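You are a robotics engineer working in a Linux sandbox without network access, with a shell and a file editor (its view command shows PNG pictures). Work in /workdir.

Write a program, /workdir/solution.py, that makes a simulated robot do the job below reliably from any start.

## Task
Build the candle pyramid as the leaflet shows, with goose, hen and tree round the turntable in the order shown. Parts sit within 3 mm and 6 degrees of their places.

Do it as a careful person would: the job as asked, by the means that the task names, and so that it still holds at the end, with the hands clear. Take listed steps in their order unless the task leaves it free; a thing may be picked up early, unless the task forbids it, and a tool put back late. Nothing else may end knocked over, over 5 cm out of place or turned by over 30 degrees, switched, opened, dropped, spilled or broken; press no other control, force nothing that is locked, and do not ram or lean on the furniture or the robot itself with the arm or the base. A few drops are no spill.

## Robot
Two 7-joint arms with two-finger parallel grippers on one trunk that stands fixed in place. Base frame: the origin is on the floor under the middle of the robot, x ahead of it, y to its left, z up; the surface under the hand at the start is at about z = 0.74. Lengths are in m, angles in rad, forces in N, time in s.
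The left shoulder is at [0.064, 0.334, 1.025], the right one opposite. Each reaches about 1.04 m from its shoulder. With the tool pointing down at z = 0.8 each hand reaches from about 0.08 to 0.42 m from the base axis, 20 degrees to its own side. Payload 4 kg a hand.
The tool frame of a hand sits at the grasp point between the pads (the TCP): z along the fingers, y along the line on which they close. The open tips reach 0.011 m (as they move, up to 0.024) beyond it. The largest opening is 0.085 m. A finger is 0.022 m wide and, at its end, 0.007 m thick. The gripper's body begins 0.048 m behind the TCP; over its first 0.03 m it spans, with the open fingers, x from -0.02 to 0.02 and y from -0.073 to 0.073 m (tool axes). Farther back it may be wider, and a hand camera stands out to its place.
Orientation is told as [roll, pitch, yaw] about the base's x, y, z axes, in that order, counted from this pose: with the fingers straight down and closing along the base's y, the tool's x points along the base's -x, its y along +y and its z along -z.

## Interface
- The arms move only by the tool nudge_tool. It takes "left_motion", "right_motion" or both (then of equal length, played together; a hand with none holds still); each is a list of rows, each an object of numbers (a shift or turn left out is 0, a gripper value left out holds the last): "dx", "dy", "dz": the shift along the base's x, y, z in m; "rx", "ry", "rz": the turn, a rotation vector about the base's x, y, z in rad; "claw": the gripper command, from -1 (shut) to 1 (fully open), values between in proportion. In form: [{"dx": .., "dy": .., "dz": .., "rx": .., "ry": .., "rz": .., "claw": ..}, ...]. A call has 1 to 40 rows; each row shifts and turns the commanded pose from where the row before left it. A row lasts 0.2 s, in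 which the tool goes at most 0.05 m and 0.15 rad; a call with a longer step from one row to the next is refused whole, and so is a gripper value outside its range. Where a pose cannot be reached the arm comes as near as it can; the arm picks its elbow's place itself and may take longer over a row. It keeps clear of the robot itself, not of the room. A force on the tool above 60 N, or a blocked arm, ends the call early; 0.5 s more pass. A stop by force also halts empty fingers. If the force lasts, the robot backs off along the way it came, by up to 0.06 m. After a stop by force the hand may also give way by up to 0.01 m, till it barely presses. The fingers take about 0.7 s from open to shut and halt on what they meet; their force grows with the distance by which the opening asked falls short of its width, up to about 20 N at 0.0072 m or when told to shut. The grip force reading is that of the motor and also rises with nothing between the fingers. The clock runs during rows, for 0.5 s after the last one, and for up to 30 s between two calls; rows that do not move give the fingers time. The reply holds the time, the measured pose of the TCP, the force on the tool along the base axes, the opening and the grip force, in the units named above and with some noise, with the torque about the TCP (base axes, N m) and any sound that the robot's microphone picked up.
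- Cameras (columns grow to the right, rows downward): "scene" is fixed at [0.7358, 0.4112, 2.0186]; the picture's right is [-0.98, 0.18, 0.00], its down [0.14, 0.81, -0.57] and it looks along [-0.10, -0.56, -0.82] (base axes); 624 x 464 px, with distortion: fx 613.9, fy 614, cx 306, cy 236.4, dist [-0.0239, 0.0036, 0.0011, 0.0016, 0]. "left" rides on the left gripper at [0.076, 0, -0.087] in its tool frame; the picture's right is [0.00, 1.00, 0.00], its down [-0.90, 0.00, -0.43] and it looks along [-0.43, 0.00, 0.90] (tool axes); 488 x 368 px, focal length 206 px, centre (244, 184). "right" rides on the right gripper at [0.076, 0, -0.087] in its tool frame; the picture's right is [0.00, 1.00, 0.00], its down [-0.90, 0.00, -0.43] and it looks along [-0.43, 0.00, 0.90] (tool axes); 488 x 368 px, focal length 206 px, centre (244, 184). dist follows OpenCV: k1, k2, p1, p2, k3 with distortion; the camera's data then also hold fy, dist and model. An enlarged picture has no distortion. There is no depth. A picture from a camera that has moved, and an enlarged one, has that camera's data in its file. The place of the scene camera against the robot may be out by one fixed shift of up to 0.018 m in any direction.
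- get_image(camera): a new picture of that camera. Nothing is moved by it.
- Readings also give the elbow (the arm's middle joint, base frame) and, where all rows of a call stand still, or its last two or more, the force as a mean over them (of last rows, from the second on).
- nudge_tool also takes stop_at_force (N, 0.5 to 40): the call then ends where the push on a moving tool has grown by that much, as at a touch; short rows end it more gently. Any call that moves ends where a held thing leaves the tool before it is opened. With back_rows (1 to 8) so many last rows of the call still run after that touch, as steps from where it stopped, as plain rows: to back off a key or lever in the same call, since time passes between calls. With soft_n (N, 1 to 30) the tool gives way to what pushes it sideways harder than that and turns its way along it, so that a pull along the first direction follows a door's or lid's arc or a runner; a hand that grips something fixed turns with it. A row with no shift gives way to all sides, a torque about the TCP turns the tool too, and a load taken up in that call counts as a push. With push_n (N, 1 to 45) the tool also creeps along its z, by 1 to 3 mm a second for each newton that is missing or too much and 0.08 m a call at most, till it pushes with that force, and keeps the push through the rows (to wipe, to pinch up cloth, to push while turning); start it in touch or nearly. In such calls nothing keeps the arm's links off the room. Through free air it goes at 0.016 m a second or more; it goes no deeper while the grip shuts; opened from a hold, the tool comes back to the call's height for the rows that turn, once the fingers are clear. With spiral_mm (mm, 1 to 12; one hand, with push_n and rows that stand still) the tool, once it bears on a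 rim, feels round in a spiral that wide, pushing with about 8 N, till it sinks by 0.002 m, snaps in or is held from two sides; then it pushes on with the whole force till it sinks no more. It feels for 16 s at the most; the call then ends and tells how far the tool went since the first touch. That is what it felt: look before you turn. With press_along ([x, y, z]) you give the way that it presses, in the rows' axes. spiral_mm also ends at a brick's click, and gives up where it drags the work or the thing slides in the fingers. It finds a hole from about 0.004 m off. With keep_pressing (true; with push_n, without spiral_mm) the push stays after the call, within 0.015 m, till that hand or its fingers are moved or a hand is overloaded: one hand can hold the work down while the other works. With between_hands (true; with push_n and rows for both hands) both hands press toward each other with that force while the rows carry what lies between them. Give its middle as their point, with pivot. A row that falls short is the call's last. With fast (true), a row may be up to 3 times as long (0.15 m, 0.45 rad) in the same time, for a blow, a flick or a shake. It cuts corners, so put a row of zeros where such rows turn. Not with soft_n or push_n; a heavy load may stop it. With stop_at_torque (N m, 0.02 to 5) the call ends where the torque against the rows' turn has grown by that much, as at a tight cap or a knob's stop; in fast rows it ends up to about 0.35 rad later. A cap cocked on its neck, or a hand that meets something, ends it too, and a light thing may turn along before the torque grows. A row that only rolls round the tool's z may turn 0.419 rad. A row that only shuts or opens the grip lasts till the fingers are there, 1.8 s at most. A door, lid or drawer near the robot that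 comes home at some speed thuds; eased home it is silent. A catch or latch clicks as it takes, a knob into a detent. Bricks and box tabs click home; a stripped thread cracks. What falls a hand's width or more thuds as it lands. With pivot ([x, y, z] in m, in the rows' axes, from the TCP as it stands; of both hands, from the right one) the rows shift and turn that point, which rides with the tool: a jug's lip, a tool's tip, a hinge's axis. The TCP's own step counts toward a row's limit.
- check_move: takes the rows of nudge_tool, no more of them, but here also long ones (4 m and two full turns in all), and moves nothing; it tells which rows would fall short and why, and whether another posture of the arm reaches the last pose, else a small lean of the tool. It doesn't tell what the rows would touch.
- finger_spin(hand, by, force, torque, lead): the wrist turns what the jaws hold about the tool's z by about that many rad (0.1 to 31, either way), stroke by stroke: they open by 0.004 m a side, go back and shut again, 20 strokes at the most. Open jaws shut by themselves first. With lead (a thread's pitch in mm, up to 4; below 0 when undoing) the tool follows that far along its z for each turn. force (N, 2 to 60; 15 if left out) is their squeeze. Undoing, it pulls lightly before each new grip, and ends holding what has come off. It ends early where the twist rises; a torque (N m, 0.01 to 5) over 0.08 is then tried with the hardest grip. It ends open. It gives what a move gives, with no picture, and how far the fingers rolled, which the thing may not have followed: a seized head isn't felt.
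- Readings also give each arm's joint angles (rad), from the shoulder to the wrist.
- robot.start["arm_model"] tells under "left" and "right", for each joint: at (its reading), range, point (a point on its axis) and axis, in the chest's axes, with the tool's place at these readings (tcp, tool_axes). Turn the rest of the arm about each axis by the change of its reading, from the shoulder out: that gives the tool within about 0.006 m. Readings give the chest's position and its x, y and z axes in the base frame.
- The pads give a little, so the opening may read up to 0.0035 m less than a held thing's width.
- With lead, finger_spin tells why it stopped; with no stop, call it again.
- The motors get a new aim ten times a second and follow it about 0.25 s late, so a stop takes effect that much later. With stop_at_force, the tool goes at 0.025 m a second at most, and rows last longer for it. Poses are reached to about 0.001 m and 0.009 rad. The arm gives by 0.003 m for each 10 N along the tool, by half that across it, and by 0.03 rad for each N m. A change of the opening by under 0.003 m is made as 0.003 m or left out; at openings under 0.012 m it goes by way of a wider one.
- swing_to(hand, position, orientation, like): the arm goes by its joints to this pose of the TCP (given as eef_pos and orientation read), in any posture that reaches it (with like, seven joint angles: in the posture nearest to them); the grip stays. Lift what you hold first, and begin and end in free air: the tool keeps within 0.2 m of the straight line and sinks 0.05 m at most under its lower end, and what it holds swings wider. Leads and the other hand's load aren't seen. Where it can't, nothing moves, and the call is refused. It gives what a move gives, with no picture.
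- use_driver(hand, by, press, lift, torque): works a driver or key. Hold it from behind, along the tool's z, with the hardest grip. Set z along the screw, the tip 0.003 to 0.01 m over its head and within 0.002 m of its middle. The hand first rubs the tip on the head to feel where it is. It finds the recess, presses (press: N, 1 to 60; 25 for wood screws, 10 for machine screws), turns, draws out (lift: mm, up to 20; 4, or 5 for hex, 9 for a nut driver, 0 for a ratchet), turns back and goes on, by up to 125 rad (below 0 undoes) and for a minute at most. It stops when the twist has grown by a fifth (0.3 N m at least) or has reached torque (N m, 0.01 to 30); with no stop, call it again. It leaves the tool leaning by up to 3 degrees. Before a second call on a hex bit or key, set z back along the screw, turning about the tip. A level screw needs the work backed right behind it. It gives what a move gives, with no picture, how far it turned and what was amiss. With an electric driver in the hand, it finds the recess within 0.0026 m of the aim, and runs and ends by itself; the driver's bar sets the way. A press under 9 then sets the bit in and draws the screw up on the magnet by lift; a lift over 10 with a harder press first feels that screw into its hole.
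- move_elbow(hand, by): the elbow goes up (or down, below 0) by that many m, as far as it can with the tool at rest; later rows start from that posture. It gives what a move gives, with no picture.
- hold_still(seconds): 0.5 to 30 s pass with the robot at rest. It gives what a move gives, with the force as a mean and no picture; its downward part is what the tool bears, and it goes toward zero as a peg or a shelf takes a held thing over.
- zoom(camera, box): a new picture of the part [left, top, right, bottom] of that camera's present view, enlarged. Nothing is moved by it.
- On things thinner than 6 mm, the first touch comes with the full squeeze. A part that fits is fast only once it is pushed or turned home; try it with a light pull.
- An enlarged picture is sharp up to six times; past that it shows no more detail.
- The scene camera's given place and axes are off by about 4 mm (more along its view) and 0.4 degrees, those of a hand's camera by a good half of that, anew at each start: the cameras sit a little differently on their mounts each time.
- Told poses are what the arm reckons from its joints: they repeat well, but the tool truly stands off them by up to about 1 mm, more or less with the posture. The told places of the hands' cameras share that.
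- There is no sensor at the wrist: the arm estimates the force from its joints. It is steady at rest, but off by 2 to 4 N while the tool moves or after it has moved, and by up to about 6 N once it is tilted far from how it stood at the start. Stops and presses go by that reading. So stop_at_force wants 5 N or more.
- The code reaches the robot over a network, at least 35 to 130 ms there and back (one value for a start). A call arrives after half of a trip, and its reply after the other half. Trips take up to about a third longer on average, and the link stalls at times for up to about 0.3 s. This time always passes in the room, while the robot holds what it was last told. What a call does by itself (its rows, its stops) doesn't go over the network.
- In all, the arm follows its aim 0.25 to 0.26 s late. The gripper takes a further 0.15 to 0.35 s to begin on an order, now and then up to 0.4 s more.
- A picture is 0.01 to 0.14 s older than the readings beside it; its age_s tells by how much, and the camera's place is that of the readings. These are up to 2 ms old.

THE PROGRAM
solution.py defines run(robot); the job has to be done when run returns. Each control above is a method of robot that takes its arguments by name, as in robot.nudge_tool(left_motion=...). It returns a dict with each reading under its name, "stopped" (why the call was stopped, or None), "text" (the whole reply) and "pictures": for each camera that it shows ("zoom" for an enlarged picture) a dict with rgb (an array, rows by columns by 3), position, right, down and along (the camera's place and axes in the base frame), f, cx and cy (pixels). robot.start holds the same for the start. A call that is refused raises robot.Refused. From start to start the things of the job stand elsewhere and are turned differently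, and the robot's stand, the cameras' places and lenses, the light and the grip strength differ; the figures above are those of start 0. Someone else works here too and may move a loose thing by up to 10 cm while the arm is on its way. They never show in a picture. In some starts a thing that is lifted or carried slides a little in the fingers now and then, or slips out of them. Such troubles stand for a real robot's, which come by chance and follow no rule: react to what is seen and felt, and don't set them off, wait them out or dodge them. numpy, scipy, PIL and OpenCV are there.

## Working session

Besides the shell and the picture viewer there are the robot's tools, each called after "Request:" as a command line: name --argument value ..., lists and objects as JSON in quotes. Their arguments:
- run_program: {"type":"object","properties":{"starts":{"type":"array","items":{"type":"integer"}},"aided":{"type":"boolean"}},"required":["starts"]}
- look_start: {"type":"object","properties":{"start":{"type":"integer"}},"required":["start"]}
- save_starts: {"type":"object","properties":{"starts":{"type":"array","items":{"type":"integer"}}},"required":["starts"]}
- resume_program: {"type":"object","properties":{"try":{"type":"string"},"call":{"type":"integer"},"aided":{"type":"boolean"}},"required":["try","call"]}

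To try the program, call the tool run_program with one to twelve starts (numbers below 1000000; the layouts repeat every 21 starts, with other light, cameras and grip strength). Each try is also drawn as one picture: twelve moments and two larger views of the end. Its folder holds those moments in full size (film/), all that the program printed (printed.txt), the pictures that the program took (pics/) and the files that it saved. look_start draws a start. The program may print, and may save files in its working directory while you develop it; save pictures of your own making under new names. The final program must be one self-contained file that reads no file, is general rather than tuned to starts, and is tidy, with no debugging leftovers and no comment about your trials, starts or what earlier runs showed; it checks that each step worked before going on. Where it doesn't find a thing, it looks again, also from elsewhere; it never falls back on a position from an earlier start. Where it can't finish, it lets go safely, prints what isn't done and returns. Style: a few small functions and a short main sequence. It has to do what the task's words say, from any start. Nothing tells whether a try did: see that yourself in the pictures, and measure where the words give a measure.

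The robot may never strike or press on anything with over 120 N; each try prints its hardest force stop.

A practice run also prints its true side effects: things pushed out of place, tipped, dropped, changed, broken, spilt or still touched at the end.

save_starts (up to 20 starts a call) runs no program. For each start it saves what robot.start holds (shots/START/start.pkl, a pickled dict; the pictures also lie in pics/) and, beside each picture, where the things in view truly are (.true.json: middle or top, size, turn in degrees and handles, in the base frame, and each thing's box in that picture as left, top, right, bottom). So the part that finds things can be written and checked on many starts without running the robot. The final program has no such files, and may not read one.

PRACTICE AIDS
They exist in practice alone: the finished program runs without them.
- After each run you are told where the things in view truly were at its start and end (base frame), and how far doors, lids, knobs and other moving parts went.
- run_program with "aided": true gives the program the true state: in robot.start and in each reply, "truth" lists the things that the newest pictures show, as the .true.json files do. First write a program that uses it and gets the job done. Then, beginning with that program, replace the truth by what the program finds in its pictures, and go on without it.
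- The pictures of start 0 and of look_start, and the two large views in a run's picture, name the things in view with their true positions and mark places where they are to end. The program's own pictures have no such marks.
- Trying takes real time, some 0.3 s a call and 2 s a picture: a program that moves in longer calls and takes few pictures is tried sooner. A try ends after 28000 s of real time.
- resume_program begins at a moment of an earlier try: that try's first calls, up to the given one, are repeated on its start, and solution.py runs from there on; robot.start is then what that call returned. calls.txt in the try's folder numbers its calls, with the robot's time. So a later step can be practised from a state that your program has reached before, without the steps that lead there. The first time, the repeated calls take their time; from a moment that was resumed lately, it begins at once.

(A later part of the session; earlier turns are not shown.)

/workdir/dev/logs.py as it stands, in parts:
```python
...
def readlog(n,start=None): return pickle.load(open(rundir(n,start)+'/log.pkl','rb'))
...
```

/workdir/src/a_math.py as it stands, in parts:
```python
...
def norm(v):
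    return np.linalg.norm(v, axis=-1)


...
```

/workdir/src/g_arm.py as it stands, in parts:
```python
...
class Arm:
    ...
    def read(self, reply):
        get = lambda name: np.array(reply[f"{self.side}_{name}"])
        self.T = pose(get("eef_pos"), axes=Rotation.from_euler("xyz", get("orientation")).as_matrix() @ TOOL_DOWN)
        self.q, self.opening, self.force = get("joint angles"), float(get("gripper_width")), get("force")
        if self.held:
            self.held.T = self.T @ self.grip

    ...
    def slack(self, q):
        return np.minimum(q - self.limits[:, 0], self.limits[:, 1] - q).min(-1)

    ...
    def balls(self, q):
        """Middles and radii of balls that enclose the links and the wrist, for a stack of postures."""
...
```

Request:
run_program --starts '[22,26,44]' --aided true

```text
start 22: the program ran to its end; ended at 1162 s after 809 calls; force stops 0; side effects: none; picture: runs/015_start22/film.png
truly, at the start (base frame, m): pyramid base middle [0.651, 0.102, 0.764], turned -94.0 degrees; turned column middle [0.657, 0.39, 0.82], turned -108.0 degrees; pyramid candle middle [0.599, 0.409, 0.791], turned -108.0 degrees; turned column middle [0.64, 0.338, 0.82], turned -108.0 degrees; pyramid candle middle [0.583, 0.356, 0.791], turned -108.0 degrees; turned column middle [0.623, 0.286, 0.82], turned -108.0 degrees; pyramid candle middle [0.566, 0.304, 0.791], turned -108.0 degrees; pyramid turntable middle [0.778, 0.542, 0.82], turned 37.0 degrees; wooden goose middle [0.592, -0.117, 0.765], turned 108.0 degrees; wooden hen middle [0.877, -0.227, 0.759], turned -55.0 degrees; wooden apple tree middle [0.61, -0.319, 0.765], turned -13.0 degrees; pyramid yoke middle [0.948, 0.3, 0.76], turned -154.0 degrees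; vane hub middle [0.609, -0.202, 0.767], turned -122.0 degrees; pyramid vane middle [0.824, 0.112, 0.751], turned 59.0 degrees; pyramid vane middle [0.768, -0.157, 0.772], turned -5.0 degrees; pyramid vane middle [0.764, -0.212, 0.772], turned -5.0 degrees
truly, at the end (base frame, m): pyramid base middle [0.651, 0.102, 0.764], turned -94.0 degrees; turned column middle [0.618, 0.168, 0.837], turned -138.0 degrees; pyramid candle middle [0.703, 0.18, 0.809], turned -108.0 degrees; turned column middle [0.609, 0.041, 0.837], turned -164.0 degrees; pyramid candle middle [0.557, 0.108, 0.809], turned -81.0 degrees; turned column middle [0.724, 0.097, 0.837], turned -103.0 degrees; pyramid candle middle [0.692, 0.017, 0.809], turned -112.0 degrees; pyramid turntable middle [0.651, 0.102, 0.853], turned 26.0 degrees; wooden goose middle [0.67, 0.13, 0.818], turned 147.0 degrees; wooden hen middle [0.617, 0.106, 0.812], turned -94.0 degrees; wooden apple tree middle [0.665, 0.072, 0.818], turned -173.0 degrees; pyramid yoke middle [0.64, 0.086, 0.895], turned 146.0 degrees; vane hub middle [0.651, 0.102, 0.946], turned -108.0 degrees; pyramid vane middle [0.58, 0.089, 0.945], turned -170.0 degrees; pyramid vane middle [0.674, 0.171, 0.944], turned 72.0 degrees; pyramid vane middle [0.699, 0.049, 0.944], turned -48.0 degrees
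Setback: the turntable is not seen where it should be.
Setback: the turntable is not seen where it should be.
undone []

start 26: the program ran to its end; ended at 2080 s after 3771 calls; force stops 0; side effects: pyr vane is still touched; picture: runs/015_start26/film.png
truly, at the start (base frame, m): pyramid base middle [0.651, -0.412, 0.764], turned -138.0 degrees; turned column middle [0.822, -0.167, 0.82], turned -130.0 degrees; pyramid candle middle [0.777, -0.128, 0.791], turned -130.0 degrees; turned column middle [0.787, -0.209, 0.82], turned -130.0 degrees; pyramid candle middle [0.741, -0.17, 0.791], turned -130.0 degrees; turned column middle [0.751, -0.251, 0.82], turned -130.0 degrees; pyramid candle middle [0.705, -0.212, 0.791], turned -130.0 degrees; pyramid turntable middle [0.941, -0.016, 0.822], turned 34.0 degrees; wooden goose middle [0.323, -0.55, 0.765], turned 127.0 degrees; wooden hen middle [0.497, -0.495, 0.759], turned 106.0 degrees; wooden apple tree middle [0.535, -0.301, 0.765], turned 58.0 degrees; pyramid yoke middle [0.972, -0.267, 0.748], turned 94.0 degrees; vane hub middle [0.282, -0.62, 0.767], turned -41.0 degrees; pyramid vane middle [0.748, -0.574, 0.751], turned 4.0 degrees; pyramid vane middle [0.418, -0.568, 0.751], turned -172.0 degrees; pyramid vane middle [0.582, -0.728, 0.753], turned 139.0 degrees
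truly, at the end (base frame, m): pyramid base middle [0.651, -0.412, 0.764], turned -138.0 degrees; turned column middle [0.701, -0.467, 0.837], turned -43.0 degrees; pyramid candle middle [0.588, -0.343, 0.809], turned -151.0 degrees; turned column middle [0.579, -0.427, 0.837], turned -166.0 degrees; pyramid candle middle [0.743, -0.392, 0.809], turned -175.0 degrees; turned column middle [0.674, -0.341, 0.837], turned -147.0 degrees; pyramid candle middle [0.622, -0.502, 0.809], turned -153.0 degrees; pyramid turntable middle [0.652, -0.412, 0.853], turned 25.0 degrees; wooden goose middle [0.665, -0.444, 0.818], turned 26.0 degrees; wooden hen middle [0.672, -0.385, 0.812], turned 145.0 degrees; wooden apple tree middle [0.618, -0.409, 0.818], turned 83.0 degrees; pyramid yoke middle [0.633, -0.416, 0.895], turned 102.0 degrees; vane hub middle [0.326, -0.718, 0.768], turned -48.0 degrees; pyramid vane middle [0.396, -0.704, 0.769], turned 10.0 degrees; pyramid vane middle [0.351, -0.65, 0.765], turned 68.0 degrees; pyramid vane middle [0.278, -0.746, 0.897], turned -98.0 degrees
^^^^^^^^^^^^^^^^^^^^^^^^^^^^^^^^^^^^^^^^^^^^^^^^^^^^^^^^^^
  File "/workdir/src/j_rig.py", line 178, in travel
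    self.swing(arm, path)
    ~~~~~~~~~~^^^^^^^^^^^
  File "/workdir/src/j_rig.py", line 82, in swing
    self.swing(arm, np.linspace(arm.q, q, 3)[1:])
    ~~~~~~~~~~^^^^^^^^^^^^^^^^^^^^^^^^^^^^^^^^^^^
  File "/workdir/src/j_rig.py", line 82, in swing
    self.swing(arm, np.linspace(arm.q, q, 3)[1:])
    ~~~~~~~~~~^^^^^^^^^^^^^^^^^^^^^^^^^^^^^^^^^^^
  File "/workdir/src/j_rig.py", line 82, in swing
    self.swing(arm, np.linspace(arm.q, q, 3)[1:])
    ~~~~~~~~~~^^^^^^^^^^^^^^^^^^^^^^^^^^^^^^^^^^^
  [Previous line repeated 976 more times]
  File "/workdir/src/j_rig.py", line 83, in swing
    elif stopped := self.slide(arm, T, pace=0.02):
                    ~~~~~~~~~~^^^^^^^^^^^^^^^^^^^
  File "/workdir/src/j_rig.py", line 111, in slide
    stopped = self.call("nudge_tool", **{f"{arm.side}_motion": rows[first:first + 40]}, **options)["stopped"]
              ~~~~~~~~~^^^^^^^^^^^^^^^^^^^^^^^^^^^^^^^^^^^^^^^^^^^^^^^^^^^^^^^^^^^^^^^^^^^^^^^^^^^
  File "/workdir/src/j_rig.py", line 21, in call
    reply = getattr(self.robot, control)(**arguments)
  File "<string>", line 21, in f
    ~~~~~~~~~^^^^^^^^^^^^^^^^^^^^^^^^^^^^^^^^^^^^^^^^^^^^^^^^^^^^^^^^^^^^^^^^^^^^^^^^^^^^^^^^^^^^
    for chunk in iterable:
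                 ^^^^^^^^
    yield from _iterencode_dict(o, _current_indent_level)
    yield from chunks
    yield from chunks
    yield from chunks
    yield _floatstr(value)
          ~~~~~~~~~^^^^^^^
RecursionError: maximum recursion depth exceeded

start 44: the program ran to its end; ended at 709 s after 529 calls; force stops 0; side effects: none; picture: runs/015_start44/film.png
truly, at the start (base frame, m): pyramid base middle [0.702, 0.131, 0.764], turned -90.0 degrees; turned column middle [0.67, 0.4, 0.82], turned -90.0 degrees; pyramid candle middle [0.61, 0.4, 0.791], turned -90.0 degrees; turned column middle [0.67, 0.345, 0.82], turned -90.0 degrees; pyramid candle middle [0.61, 0.345, 0.791], turned -90.0 degrees; turned column middle [0.67, 0.29, 0.82], turned -90.0 degrees; pyramid candle middle [0.61, 0.29, 0.791], turned -90.0 degrees; pyramid turntable middle [0.525, 0.542, 0.82], turned -133.0 degrees; wooden goose middle [0.548, 0.101, 0.765], turned 132.0 degrees; wooden hen middle [0.533, 0.043, 0.759], turned 38.0 degrees; wooden apple tree middle [0.607, -0.311, 0.765], turned 72.0 degrees; pyramid yoke middle [0.818, 0.456, 0.751], turned -125.0 degrees; vane hub middle [0.601, -0.408, 0.767], turned 79.0 degrees; pyramid vane middle [0.752, -0.059, 0.772], turned 0.0 degrees; pyramid vane middle [0.752, -0.114, 0.772], turned 0.0 degrees; pyramid vane middle [0.888, -0.09, 0.751], turned -101.0 degrees
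truly, at the end (base frame, m): pyramid base middle [0.702, 0.131, 0.764], turned -90.0 degrees; turned column middle [0.775, 0.131, 0.837], turned 90.0 degrees; pyramid candle middle [0.748, 0.05, 0.809], turned -89.0 degrees; turned column middle [0.665, 0.195, 0.837], turned -123.0 degrees; pyramid candle middle [0.608, 0.131, 0.809], turned -119.0 degrees; turned column middle [0.665, 0.067, 0.837], turned -61.0 degrees; pyramid candle middle [0.749, 0.212, 0.809], turned -114.0 degrees; pyramid turntable middle [0.702, 0.131, 0.853], turned -165.0 degrees; wooden goose middle [0.695, 0.164, 0.818], turned -163.0 degrees; wooden hen middle [0.676, 0.109, 0.812], turned -44.0 degrees; wooden apple tree middle [0.735, 0.122, 0.818], turned 81.0 degrees; pyramid yoke middle [0.693, 0.115, 0.895], turned 150.0 degrees; vane hub middle [0.622, -0.393, 0.767], turned 80.0 degrees; pyramid vane middle [0.752, -0.059, 0.772], turned 0.0 degrees; pyramid vane middle [0.752, -0.114, 0.772], turned 0.0 degrees; pyramid vane middle [0.888, -0.09, 0.751], turned -101.0 degrees
Setback: the base is not seen where it should be.
Traceback (most recent call last):
  File "solution.py", line 16, in run
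    build(rig);rig.note('end',undone(rig))
    ~~~~~^^^^^
  File "/workdir/src/m_main.py", line 32, in build
    advance(rig)
    ~~~~~~~^^^^^
  File "/workdir/src/m_main.py", line 19, in advance
    action()
    ~~~~~~^^
  File "/workdir/src/k_task.py", line 268, in put
    watch(rig, arm, postures, seat)
    ~~~~~^^^^^^^^^^^^^^^^^^^^^^^^^^
  File "/workdir/src/k_task.py", line 158, in watch
    part = Thing(worker.held.kind, pose(seat.depth * seat.anchor.T[:3, 2]) @ tool @ worker.grip)
                 ^^^^^^^^^^^^^^^^
AttributeError: 'NoneType' object has no attribute 'kind'
```

```bash
cd /workdir; head -12 tmp/top.txt | tail -7 | cut -c1-90; python3 dev/n.py 15 22 | cut -c1-330; echo; python3 dev/n.py 15 26 | cut -c1-330 | head -24; echo;  python3 dev/n.py 15 44 | cut -c1-330
```

```text
  PID USER      PR  NI    VIRT    RES    SHR S  %CPU  %MEM     TIME+ COMMAND
 5120 root      20   0       0      0      0 I   4.9   0.0   0:00.27 kworker/0+
 5488 agent     20   0 1062580 679472  57684 S   4.9  16.7   1:28.49 python3.13
    1 root      10 -10   70336  16972   9900 S   0.0   0.4   1:06.41 process_a+
    2 root      20   0       0      0      0 S   0.0   0.0   0:00.00 kthreadd
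    3 root      20   0       0      0      0 S   0.0   0.0   0:00.00 pool_work+
28 t=51 c=5 base base(0.10) v4,6,8,10 [ 0.723  -0.7264  0.7402]
57 t=112 c=14 base base(0.81) v15,17,19,21 [0.6508 0.1026 0.7396]
112 t=172 c=37 calib base(0.79) stand(0.77) rack(0.69) [2.2 -1.7 0.1 | -0.2 -0.0 -0.4] [-0.6 -2.4 4.1 | -0.3 -0.1 0.2] [1.5 8.3 -8.2 | 0.1 -0.1 0
112 t=172 c=86 surveyed []
112 t=172 c=100 vane: Pa101.4 9 grip
127 t=230 c=104 turntable: Pl0.2 7 grip Pl0.2 7 7 down 7 7 [0.2 -0.4 -0.2 | 0.1 0.1 0.0]
157 t=265 c=114 goose: Pl0.9 6 grip Pl0.5 8 7 down 7
186 t=311 c=120 trouble the turntable is not seen where it should be
199 t=322 c=121 review v87,88,89,90,91,92,93,94,95 []
199 t=322 c=121 goose: Pl0.5 7 7 7 down 7
219 t=342 c=125 trouble the turntable is not seen where it should be
232 t=352 c=126 review v108,109,110,111,112,113,114,115,116 []
232 t=352 c=126 goose: Pl0.5 7 8 down 7 7 [0.2 -0.0 0.4 | -0.2 -0.2 0.8]
253 t=374 c=132 hen: Pr1.4 8 grip Pr0.5 r r r 7 7 down 7 8 [0.2 0.2 0.2 | -0.2 -0.4 -1.1]
288 t=465 c=174 tree: Pr0.3 9 grip Pr0.3 r r r 9 8 8 down 9 9 [0.3 0.3 0.4 | -0.1 0.2 -0.0]
323 t=509 c=179 column: Pr0.1 7 grip Pr0.0 7 7 7 down 7 7 [-0.2 0.2 -0.5 | 0.3 0.0 0.0] Pr0.1 6 grip Pr0.1 r r 7 7 7 down 7 7 [0.3 0.0 -0.2 | -0.3 -0.0 -0.0] Pl0.2 8 grip Pl0.0 8 7 8 down 7 7 [-0.2 0.1 -0.1 | 0.1 -0.0 0.0]
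428 t=630 c=205 yoke: Pl0.3 9 grip Pl0.1 8 8 down 7 8 [0.1 -0.5 0.5 | 0.0 -0.1 -0.0]
455 t=666 c=210 candle: Pl0.1 9 grip Pl0.1 8 8 down 9 9 [-0.5 0.0 0.6 | -0.0 -0.0 -0.0] Pl0.1 9 grip Pl0.2 8 9 down 9 9 [-0.4 0.0 0.3 | -0.2 -0.0 -0.0] Pr0.2 9(!3) grip Pr0.1 7 6 down 7 6 [-0.3 0.2 0.5 | -0.6 -0.1 -0.0]
544 t=774 c=230 hub: Pr0.2 9 grip Pr0.1 8 9 down 8 9 [-0.4 0.2 -0.1 | -0.1 0.0 0.0]
567 t=802 c=234 vane: Pr0.5 9 grip Pr0.2 8 9 down 9 9 [0.9 0.2 1.0 | 0.1 3.5 -0.0] Pl0.6 9 grip Pl0.2 9 9 down 9 8 [0.6 0.1 1.1 | -0.1 3.3 -0.2] Pl0.8 9 grip Pl0.3 r r r 8 9 9 down 8 8 [0.8 0.3 1.2 | -0.6 3.5 0.2]
671 t=942 c=255 vane: Pl1.0 9 grip Pl0.6 9 8 down 8 9 [0.7 -0.0 1.0 | 0.1 3.6 0.0] Pr5.9x 9 grip Pr4.6x r r 7 grip Pl0.3 8 8 down 8 9 [0.4 0.4 1.2 | -0.0 3.2 -0.9] Pl7.1x 9 grip
765 t=1114 c=291 vane: Pl4.8x 8 grip Pr0.1 8 8 9 down 9 9
809 t=1161 c=298 doubted vane(0.89) (np.float64(0.47863247863247865), np.float64(0.4700854700854701)) vane(0.88) [0.0 0.8 1.4 | -0.5 -0.4 -2.4]
809 t=1161 c=298 doubted vane(0.85) (np.float64(0.44052863436123346), np.float64(0.5066079295154186)) vane(0.81) [-0.0 1.4 0.9 | 0.8 -1.2 -1.3]
809 t=1161 c=298 review v354,355,356,357,358 []
809 t=1161 c=298 end []

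23 t=36 c=8 base base(0.78) v4,6,8,10 [ 0.6524 -0.4126  0.7391]
82 t=96 c=32 calib base(0.79) stand(0.75) rack(0.74) [0.9 -1.7 3.9 | 0.2 -0.0 0.2] [-1.1 1.2 -4.1 | -0.0 0.1 0.2] [5.9 -9.8 5.6 | -0.0 -0.0 -0.
82 t=96 c=91 surveyed []
82 t=96 c=103 turntable: Pl0.4 8 grip Pl0.1 7 7 7 down 7 7 [0.1 0.2 -0.2 | -0.1 -0.0 0.0]
115 t=161 c=112 goose: Pl0.7 r r 8 grip
129 t=186 c=113 trouble the left hand did not get its hold on the goose
142 t=195 c=113 review v72,73,74,75,76,77,78,79,80,81 []
142 t=195 c=116 goose: Pl1.9 r r r r 7 grip
161 t=222 c=117 trouble the left hand did not get its hold on the goose
174 t=231 c=118 review v84,85,86,87,88,89,90,91,92,93 []
174 t=231 c=120 goose: Pl2.5 r r r r 8 grip
193 t=257 c=121 trouble the left hand did not get its hold on the goose
206 t=266 c=121 review v96,97,98,99,100,101,102,103,104,105 []
206 t=266 c=123 goose: Pr3.3 7 grip Pr0.6 8 7 down 6 7 [-0.1 -0.5 0.3 | -0.8 0.1 -1.5]
235 t=306 c=131 hen: Pr0.8 8 grip Pr0.4 7 8 down 6 8 [0.3 0.1 0.2 | -0.1 0.3 -0.1]
265 t=356 c=139 tree: Pr0.1 9 grip Pr0.0 9 8 down 8 8 [-0.1 0.5 0.4 | -0.2 -0.3 -0.0]
292 t=393 c=152 column: Pr0.1 7 grip Pr0.0 8 8 down 8 7 [0.1 0.3 -0.5 | -0.0 -0.1 0.0] Pr0.1 7 grip Pr0.1 8 8 down 8 8 [-0.4 0.1 0.0 | -0.0 -0.0 0.0] Pr0.3 7 grip Pr0.2 r 7 7 down 7 7 [0.4 0.1 -0.5 | 0.0 0.0 0.0]
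384 t=504 c=171 yoke: Pr0.6 9 grip Pr0.2 8 8 8 down 8 7 [0.2 -0.1 0.2 | 0.1 -0.0 -0.1]
417 t=544 c=178 candle: Pl0.2 9 grip Pl0.0 9 9 down 9 9 [0.3 -0.4 0.1 | -0.1 -0.2 -0.0] Pr0.2 9 grip Pr0.1 9 9 down 9 9 [0.3 -0.8 0.3 | -0.2 -0.1 0.0] Pr0.4 8 grip Pr0.1 8 9 9 8 down 9 9 [0.1 -0.0 0.2 | -0.0 0.1 0.0]
510 t=661 c=194 hub: Pr0.2 9 grip Pr0.1 8 9 down 9 9 [0.0 -0.3 -0.2 | 0.0 -0.0 0.0]
539 t=693 c=200 vane: Pr0.5 8 grip Pr0.3 8 8 down 8 9 [0.7 0.2 0.7 | -0.3 3.5 -0.0] Pr0.5 9 grip Pr0.3 8 8 down 8 8 [0.5 -0.3 1.1 | -0.3 3.6 -0.2] Pr5.5x 8 grip Pr4.4x 8 grip
617 t=802 c=219 vane: Pl0.3 r 8 8 8 down 8 8 [0.6 0.0 1.2 | 1.1 3.1 -1.3] Pl5.6x 8 grip Pl4.2x 8 grip Pr0.2 8 8 8 down 7 8 [0.7 -0.4 1.2 | 2.0 3.0 -1.4] Pr5.8x 8 grip Pr3.5x 9 grip
715 t=937 c=243 vane: Pl0.7 9 9 down 9 9 [0.6 -0.3 0.9 | -0.0 3.8 -0.7] Pr6.4x@35 grip Pr5.4x 9 grip Pr4.5x r r 8 grip Pl0.3 8 8 down 7 6(!3) [-3.1 -1.7 -0.5 | 4.8 6.7 -2.9]
793 t=1056 c=270 vane: Pr1.6 8(!5) Pr1.4 8 grip Pr0.1 8

22 t=30 c=9 base base(0.80) v4,6,8,10 [0.7026 0.1323 0.7394]
81 t=90 c=31 calib base(0.77) stand(0.77) rack(0.64) [-1.3 0.7 -0.3 | -0.0 -0.0 0.0] [0.6 -1.4 6.1 | -0.2 0.0 -0.1] [8.0 -11.3 7.0 | -0.2 -0.0 
81 t=90 c=73 surveyed []
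81 t=90 c=87 turntable: Pl0.2 8 grip Pl0.2 7(!7) [-1.1 -0.4 28.2 | -0.2 1.0 0.0] Pl0.0 6 7 down 7 7 [-0.4 0.2 -0.3 | -0.1 0.0 0.0]
116 t=160 c=99 goose: Pr1.1 7 grip Pr0.6 7 7 7 down 6 6 [-0.0 0.4 0.6 | 1.1 0.2 2.7]
147 t=206 c=108 hen: Pr1.0 8 grip Pr0.6 r r 7 7 7 down 6 7 [-0.4 -0.2 0.2 | -0.1 -0.2 1.4]
183 t=245 c=117 tree: Pr0.6 9 grip Pr0.3 8 9 down 8 9 [-0.1 0.1 0.5 | 0.1 -0.1 -0.0]
213 t=280 c=122 column: Pr0.1 6 grip Pr0.1 7 6 down 6 6 [0.4 0.1 -0.3 | -0.0 0.0 -0.0] Pl0.1 7 grip Pl0.0 7 7 down 7 7 [-0.2 0.4 -0.2 | -0.1 -0.0 0.0] Pl0.5 7 grip Pl0.4 r 7 6 downSTOP 6 6 downSTOP 6 6 down 7 8 [0.4 -0.2 -0.1 | -0.0 0.0 0.0]
315 t=405 c=148 yoke: Pl0.3 9 grip Pl0.2 7 7 down 7 7 [-0.3 0.6 0.1 | 0.0 -0.1 -0.1]
343 t=440 c=155 candle: Pl0.1 9 grip Pl0.1 8 8 down 8 8 [0.4 -0.2 -0.3 | 0.1 0.1 0.0] Pr0.1 8 grip Pr0.1 9 8 down 7 8
400 t=524 c=175 trouble the base is not seen where it should be
410 t=534 c=176 review v200,201,202,203,204,205,206 []
410 t=534 c=177 candle: Pl0.4 9 grip Pl0.9 9 grip Pl7.5x r 8 grip Pr3.3x 8 grip Pl0.6 8 8 down 8 8 [-0.3 0.0 0.3 | -0.1 0.0 -0.0] Pl1.1 9 grip Pl0.0 8 8 down 8 9 [-0.1 0.6 0.4 | 0.2 0.2 0.0]
515 t=686 c=199 hub: Pr0.3 9 grip Pr0.2 r
```

View /workdir/runs/015_start22/film.png

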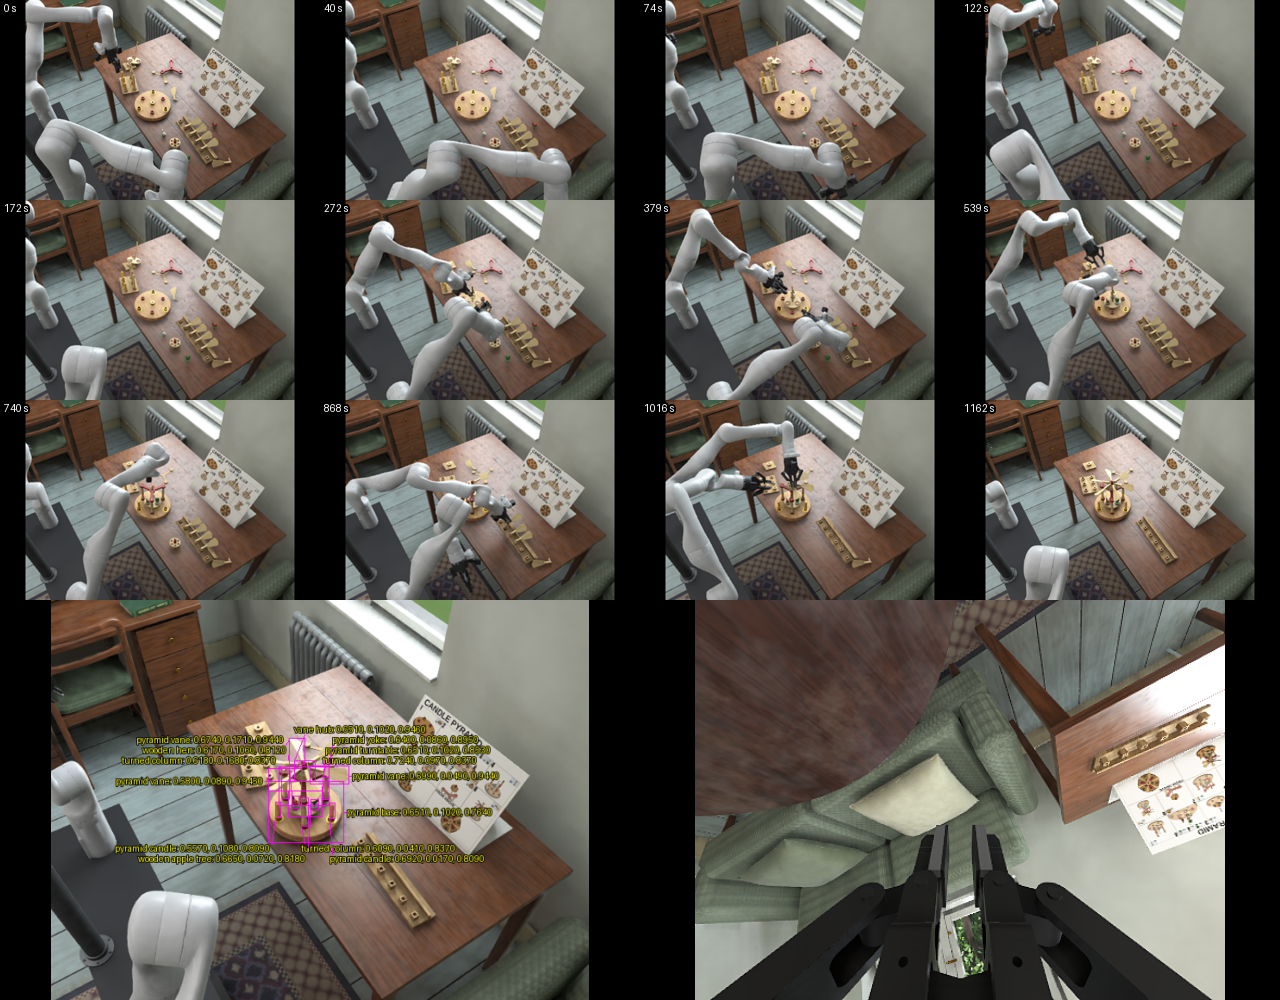

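```bash
cd /workdir; export OPENBLAS_NUM_THREADS=1; python3 dev/n.py 15 22 180 186 | cut -c1-100; echo; python3 dev/n.py 15 26 122 129 | cut -c1-100;  python3 dev/n.py 15 26 150 161 | grep closed;python3 dev/n.py 15 26 770 812 | cut -c1-100; echo; python3 dev/n.py 15 44 388 425 | cut -c1-100; python3 dev/n.py 15 44 520 | cut -c1-100
```

```text
181 locate goose(0.70) v81,82,83 1 [0.3 -0.5 0.7 | -0.7 -0.4 -0.1]
181 measure goose(0.69) turntable(0.74) v81,82,83 [0.2 0.1 -0.2 | -0.3 0.1 -0.0]
181 aim [-0.3 0.4 7.7 | 0.3 0.5 0.5]
182 down False [-0.7 -0.5 0.0 | 0.2 -0.0 -0.1] [ 0.4 -0.2  3.3]
185 locate goose(0.72) v84,85,86 1 [-0.3 -0.3 -0.1 | -0.3 0.2 -0.0]
185 measure goose(0.73) turntable(0.44) v84,85,86 [0.2 0.3 -0.3 | -0.2 -0.2 0.1]
186 trouble the turntable is not seen where it should be

123 locate goose(0.76) v70,71 1 [0.7 0.8 1.0 | 0.4 -0.6 -1.1]
126 closed None 0 0.0168 [ 1.5 -0.4 -2.2]
129 trouble the left hand did not get its hold on the goose
158 closed None 0 0.0168 [ 0.5 -0.6 -0.1]
770 closed None 0.0024 0.0025 [-0.8 -2.1 -1.7]
773 plan vane 0.2578 left [198] [0.0025] 0
781 locate vane(0.82) v347,348 0 [0.7 -0.3 -1.7 | -0.8 -1.0 0.1]
781 measure vane(0.81) hub(0.74) v347,348 [-0.3 0.1 -0.4 | 2.2 0.9 0.5]
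784 locate vane(0.76) v349,350 1 [0.3 -0.1 -0.1 | -0.0 0.2 -0.3]
784 measure vane(0.75) hub(0.82) v349,350 [0.1 0.0 -0.2 | 0.2 0.2 -0.6]
784 aim [0.1 0.1 22.0 | -0.2 0.1 0.4]
785 down False [0.2 -0.2 0.5 | -0.1 0.2 -0.0] [-0.2 -0.8 -1.1]
787 locate vane(0.74) v351,352 1 [0.2 -0.2 -0.7 | -0.2 -0.3 0.2]
787 measure vane(0.73) hub(0.80) v351,352 [-0.2 -0.0 -0.1 | 0.1 0.2 0.8]
793 locate vane(0.55) v353,354,355 2.5 [-2.1 -2.4 -0.7 | 0.2 12.6 -3.8]
793 measure vane(0.56) hub(0.67) v353,354,355 [-0.6 -0.1 0.1 | -0.3 3.3 -0.5]
793 plan vane 1.589 right [31] [0.0102] 0
798 locate vane(0.81) v356,357 1 [2.5 4.0 1.7 | -1.4 -4.5 2.8]
798 plan vane 1.374 right [31] [0.0102] 0
802 locate vane(0.84) v358,359 0 [0.1 -0.1 0.1 | 0.0 -0.0 0.0]
805 closed None 0.01 0.0102 [-1.7 -1.3  1.6]
806 plan vane 0.1446 right [198] [0.0102] 0

389 locate candle(0.86) v192,193 0 [-1.3 0.7 1.2 | 0.6 -0.1 0.4]
389 measure candle(0.87) base(0.70) v192,193 [0.0 -0.6 -0.2 | -0.1 0.0 -0.2]
392 locate candle(0.78) v194,195 1 [0.1 -0.6 -0.6 | -0.3 0.1 0.4]
392 measure candle(0.82) base(0.71) v194,195 [0.0 0.1 0.1 | -0.0 0.0 0.0]
392 aim [0.5 -0.1 18.4 | -0.1 -0.2 0.0]
393 down False [-0.3 -0.4 0.4 | -0.2 -0.3 -0.0] [-2.9  2.7  2.2]
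395 locate candle(0.73) v196,197 1 [0.1 -0.4 -0.5 | -0.0 -0.0 0.3]
395 measure candle(0.79) base(0.71) v196,197 [0.1 -0.3 -0.2 | -0.0 0.0 -0.0]
400 locate candle(0.84) v198,199 0 [-0.6 -0.6 -0.2 | -0.2 0.3 0.9]
400 measure candle(0.82) base(0.72) v198,199 [-0.0 0.2 0.0 | -0.0 0.0 0.1]
400 trouble the base is not seen where it should be
410 review v200,201,202,203,204,205,206 []
410 plan candle 0.3948 left [55] [0.014] 0
413 locate candle(0.86) v207 0 [-0.4 -0.2 -0.3 | 1.0 0.2 0.1]
416 closed None 0.0136 0.014 [1.8 1.6 1.1]
423 plan candle 0.9183 left [27] [0.014] 0
522 closed None 0.0152 0.0158 [-1.3 -0.9  2.3]
523 plan hub 0.1507 right [48] [0.0158] 0
526 refused the hub slipped out of the right hand
```

```bash
cd /workdir; export OPENBLAS_NUM_THREADS=1; python3 - <<'E'
exec(open('/workdir/dev/logs.py').read())
st,log=readlog(15,26)
for i in range(116,126):
    n,k,r,_,_=log[i]
    if n=='zoom': continue
    print(i+1,n,np.round(k.get('position',0),3),len(k.get('left_motion',[])),r.get('refused','')[:90],r.get('left_eef_pos'),r.get('left_joint angles'),r.get('right_eef_pos') if i==116 else '',r.get('stopped'))
print(log[123][2]['text'][:200] if 0 else [l for l in log[123][2]['text'].split('\n') if not l.startswith(('left','right','chest','clock'))], np.sum([[row.get(c,0) for c in('dx','dy','dz')] for row in log[123][1]['left_motion']+log[124][1]['left_motion']],0))
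for run,s in((15,26),(15,22),(15,44),(14,3)):
    st,log=readlog(run,s);arms={k:Arm(st,k) for k in('left','right')};out=[];okd=[]
    for i,(n,k,r,_,_) in enumerate(log[:830]):
        if n=='swing_to':
            a=arms[k['hand']];o=arms['left' if k['hand']=='right' else 'right'];q=np.linspace(a.q,k['like'],12)
            m,rad,_=a.balls(q);mo,ro,_=o.balls(o.q[None]);d=(norm(m[:,:,None]-mo[0])-rad[:,None]-ro).min((1,2))
            if 'refused' in r: out.append(f"{i+1}{k['hand'][0]} d{d.min():.2f}/{d[-1]:.2f} dq{abs(q[0]-q[-1]).max():.1f} s{a.slack(q).min():.2f} e{q[-1,3]:.1f} w{q[-1,5]:.1f}")
            else: okd.append((d.min(),abs(q[0]-q[-1]).max(),abs(np.array(r[k['hand']+'_joint angles'])-q[-1]).max()))
        if 'left_eef_pos' in r:
            for a in arms.values(): a.read(r)
    okd=np.array(okd);print(s,' | '.join(out[:14]));print('  ok: d',np.sort(okd[:,0])[:5].round(2),'dq',np.sort(okd[:,1])[-4:].round(1),'err',np.sort(okd[:,2])[-4:].round(2))
    del log
E
```

```text
117 swing_to [ 0.123 -0.685  1.055] 0  [0.6006, -0.3795, 0.876] [1.145, 1.14, 0.208, 1.012, 1.377, 0.311, -1.794] [0.1223, -0.6845, 1.055] None
118 swing_to [ 0.284 -0.499  0.797] 0 it found no way there; nothing moved None None  None
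119 swing_to [ 0.45  -0.451  0.832] 0  [0.4495, -0.4512, 0.8321] [1.326, 1.178, 0.136, 1.07, 1.623, 0.396, -2.042]  None
120 swing_to [ 0.284 -0.499  0.797] 0 it found no way there; nothing moved None None  None
121 nudge_tool 0 9  [0.3114, -0.4912, 0.802] [1.047, 1.477, -1.073, 1.1, 2.417, 1.059, -1.765]  None
124 nudge_tool 0 2  [0.3103, -0.4918, 0.8024] [1.049, 1.477, -1.073, 1.1, 2.417, 1.059, -1.766]  None
125 nudge_tool 0 11  [0.3123, -0.5127, 0.7873] [1.072, 1.531, -1.103, 0.993, 2.44, 1.0, -1.702]  None
126 nudge_tool 0 1  [0.3126, -0.5123, 0.7871] [1.068, 1.529, -1.101, 0.998, 2.442, 0.993, -1.7]  None
[] [-0.007  -0.0711 -0.0511]
26 118l d0.05/0.05 dq0.5 s0.77 e1.1 w0.5 | 120l d0.05/0.05 dq0.2 s0.77 e1.1 w0.5 | 146l d0.06/0.06 dq1.0 s0.99 e1.1 w-0.5 | 148l d0.06/0.06 dq0.6 s0.99 e1.1 w-0.5 | 150l d0.06/0.06 dq0.3 s0.99 e1.1 w-0.5 | 152l d0.06/0.06 dq0.1 s0.99 e1.1 w-0.5 | 178l d0.05/0.05 dq1.1 s0.98 e1.1 w-0.5 | 180l d0.05/0.05 dq0.5 s0.98 e1.1 w-0.5 | 182l d0.05/0.05 dq0.3 s0.98 e1.1 w-0.5 | 184l d0.05/0.05 dq0.1 s0.98 e1.1 w-0.5 | 364r d0.15/0.40 dq1.0 s0.94 e1.1 w0.2 | 622l d0.20/0.34 dq1.6 s0.89 e0.9 w0.7 | 760l d0.21/0.21 dq0.8 s0.79 e0.9 w-1.1 | 762l d0.21/0.21 dq0.4 s0.79 e0.9 w-1.1
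  ok: d [0.02 0.03 0.04 0.04 0.04] dq [1.8 2.1 2.2 2.8] err [0.07 0.08 0.16 0.17]
22 266l d0.10/0.10 dq1.0 s0.25 e1.6 w0.9 | 268l d0.09/0.10 dq0.5 s0.61 e1.6 w0.9 | 270l d0.09/0.10 dq0.2 s0.65 e1.6 w0.9 | 300r d0.23/0.49 dq1.4 s0.17 e0.2 w1.5 | 302r d0.40/0.49 dq0.7 s0.17 e0.2 w1.5 | 305r d0.16/0.16 dq1.0 s0.16 e1.2 w1.0 | 371r d0.06/0.33 dq1.1 s0.73 e1.5 w-0.4 | 373r d0.18/0.33 dq0.5 s0.80 e1.5 w-0.4 | 644l d0.13/0.25 dq1.4 s0.84 e1.5 w-0.7 | 645l d0.13/0.17 dq0.7 s1.03 e1.5 w-0.0 | 648l d0.17/0.25 dq0.8 s0.84 e1.5 w-0.7 | 722l d0.23/0.23 dq0.7 s0.49 e1.6 w1.6 | 724l d0.23/0.23 dq0.4 s0.49 e1.6 w1.6
  ok: d [0.02 0.02 0.02 0.03 0.03] dq [1.4 1.4 1.4 1.6] err [0.11 0.11 0.13 0.17]
44 157r d0.28/0.28 dq1.7 s0.66 e1.1 w1.1 | 158r d0.33/0.33 dq0.8 s0.66 e1.5 w0.3 | 287l d0.23/0.44 dq1.3 s0.41 e0.9 w1.3 | 437r d0.22/0.22 dq1.5 s0.44 e1.0 w1.6
  ok: d [0.03 0.03 0.05 0.05 0.05] dq [1.5 1.6 1.7 1.8] err [0.13 0.13 0.3  1.01]
3 157l d0.24/0.24 dq1.5 s0.82 e1.4 w0.3 | 170l d0.10/0.25 dq1.3 s1.08 e1.2 w-0.3 | 172l d0.15/0.25 dq0.7 s1.15 e1.2 w-0.3 | 301r d0.16/0.32 dq0.6 s0.82 e0.9 w0.4 | 555l d0.36/0.55 dq1.4 s0.73 e1.3 w-0.8 | 556l d0.36/0.50 dq0.7 s1.14 e1.2 w-0.1 | 592r d0.55/0.55 dq1.8 s0.60 e1.6 w1.1
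  ok: d [0.02 0.03 0.03 0.03 0.03] dq [1.5 1.8 2.5 2.8] err [0.1  0.11 0.19 0.2 ]
```

```bash
cd /workdir; export OPENBLAS_NUM_THREADS=1; python3 - <<'E'
exec(open('/workdir/dev/logs.py').read())
st,log=readlog(15,26);L,R=Arm(st,'left'),Arm(st,'right');print(R.shoulder,R.points[:2])
for i in (120,124,156,188):
    r=log[i][2]
    if 'left_eef_pos' not in r: continue
    L.read(r);R.read(r);m,rad,_=L.balls(L.q[None]);mo,ro,_=R.balls(R.q[None]);D=norm(m[0][:,None]-mo[0])-rad[:,None]-ro;a,b=np.unravel_index(D.argmin(),D.shape)
    h=norm((m[0]-R.shoulder)[:,:2])-rad
    print(i+1,D.min().round(3),a,b,m[0][a],mo[0][b],'post',h.min().round(3),h.argmin(),m[0][h.argmin()])
bad=[(i+1,n,r.get('refused','')[:20],np.round(r.get('left_joint angles',0),1),np.round(r.get('right_joint angles',0),1),np.round(k.get('like',0),1),k.get('hand')) for i,(n,k,r,_,_) in enumerate(log) if 806<i<822 and n!='zoom']
for b in bad: print(*b)
E
```

```text
[ 0.06   -0.3302  1.025 ] [[ 0.06   -0.3302  0.8966]
 [ 0.06   -0.3356  1.025 ]]
121 0.075 15 0 [ 0.138  -0.2861  0.9556] [ 0.0234 -0.3554  1.0968] post 0.035 15 [ 0.138  -0.2861  0.9556]
125 0.084 15 0 [ 0.1441 -0.3033  0.9412] [ 0.0234 -0.3554  1.0968] post 0.033 15 [ 0.1441 -0.3033  0.9412]
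157 0.072 15 0 [ 0.136  -0.2814  0.9598] [ 0.0235 -0.3554  1.0968] post 0.035 15 [ 0.136  -0.2814  0.9598]
189 0.076 15 0 [ 0.1404 -0.2911  0.9533] [ 0.0231 -0.3558  1.0965] post 0.034 15 [ 0.1404 -0.2911  0.9533]
808 swing_to  [1.1 0.7 0.  1.4 1.5 0.5 0.2] [-0.6  0.6 -0.6  1.3  0.1  1.   0.7] [ 1.1  0.7 -0.   1.4  1.5  0.5  0.2] left
809 swing_to  [1.1 0.7 0.  1.4 1.5 0.5 0.2] [-0.6  0.6 -0.6  1.3  0.   1.   0.7] [-0.7  0.6 -0.7  1.3  0.1  1.   0.7] right
810 swing_to  [1.1 0.7 0.  1.4 1.5 0.5 0.2] [-0.7  0.6 -0.6  1.4  0.   0.9  0.7] [-0.7  0.6 -0.6  1.4  0.   0.9  0.7] right
814 nudge_tool  [1.1 0.7 0.  1.4 1.5 0.5 0.2] [-0.7  0.6 -0.6  1.4  0.   0.9  0.7] 0 None
815 swing_to  [0.6 0.4 0.  1.5 0.7 0.9 0.4] [-0.7  0.6 -0.6  1.4  0.   0.9  0.7] [0.6 0.4 0.  1.5 0.7 0.9 0.4] left
816 swing_to  [ 0.   0.1  0.   1.7 -0.   1.3  0.5] [-0.7  0.6 -0.6  1.4  0.   0.9  0.7] [-0.   0.1  0.   1.7 -0.   1.3  0.5] left
817 swing_to  [ 0.   0.1  0.   1.7 -0.   1.3  0.5] [-0.7  0.4 -0.7  1.4  0.   0.9  0.7] [-0.7  0.4 -0.6  1.4  0.   0.9  0.7] right
818 swing_to  [ 0.   0.1  0.   1.7 -0.   1.3  0.5] [-1.5  0.4  0.   1.9 -0.8  0.9 -0.1] [-1.5  0.4  0.   1.9 -0.8  0.9 -0.1] right
```

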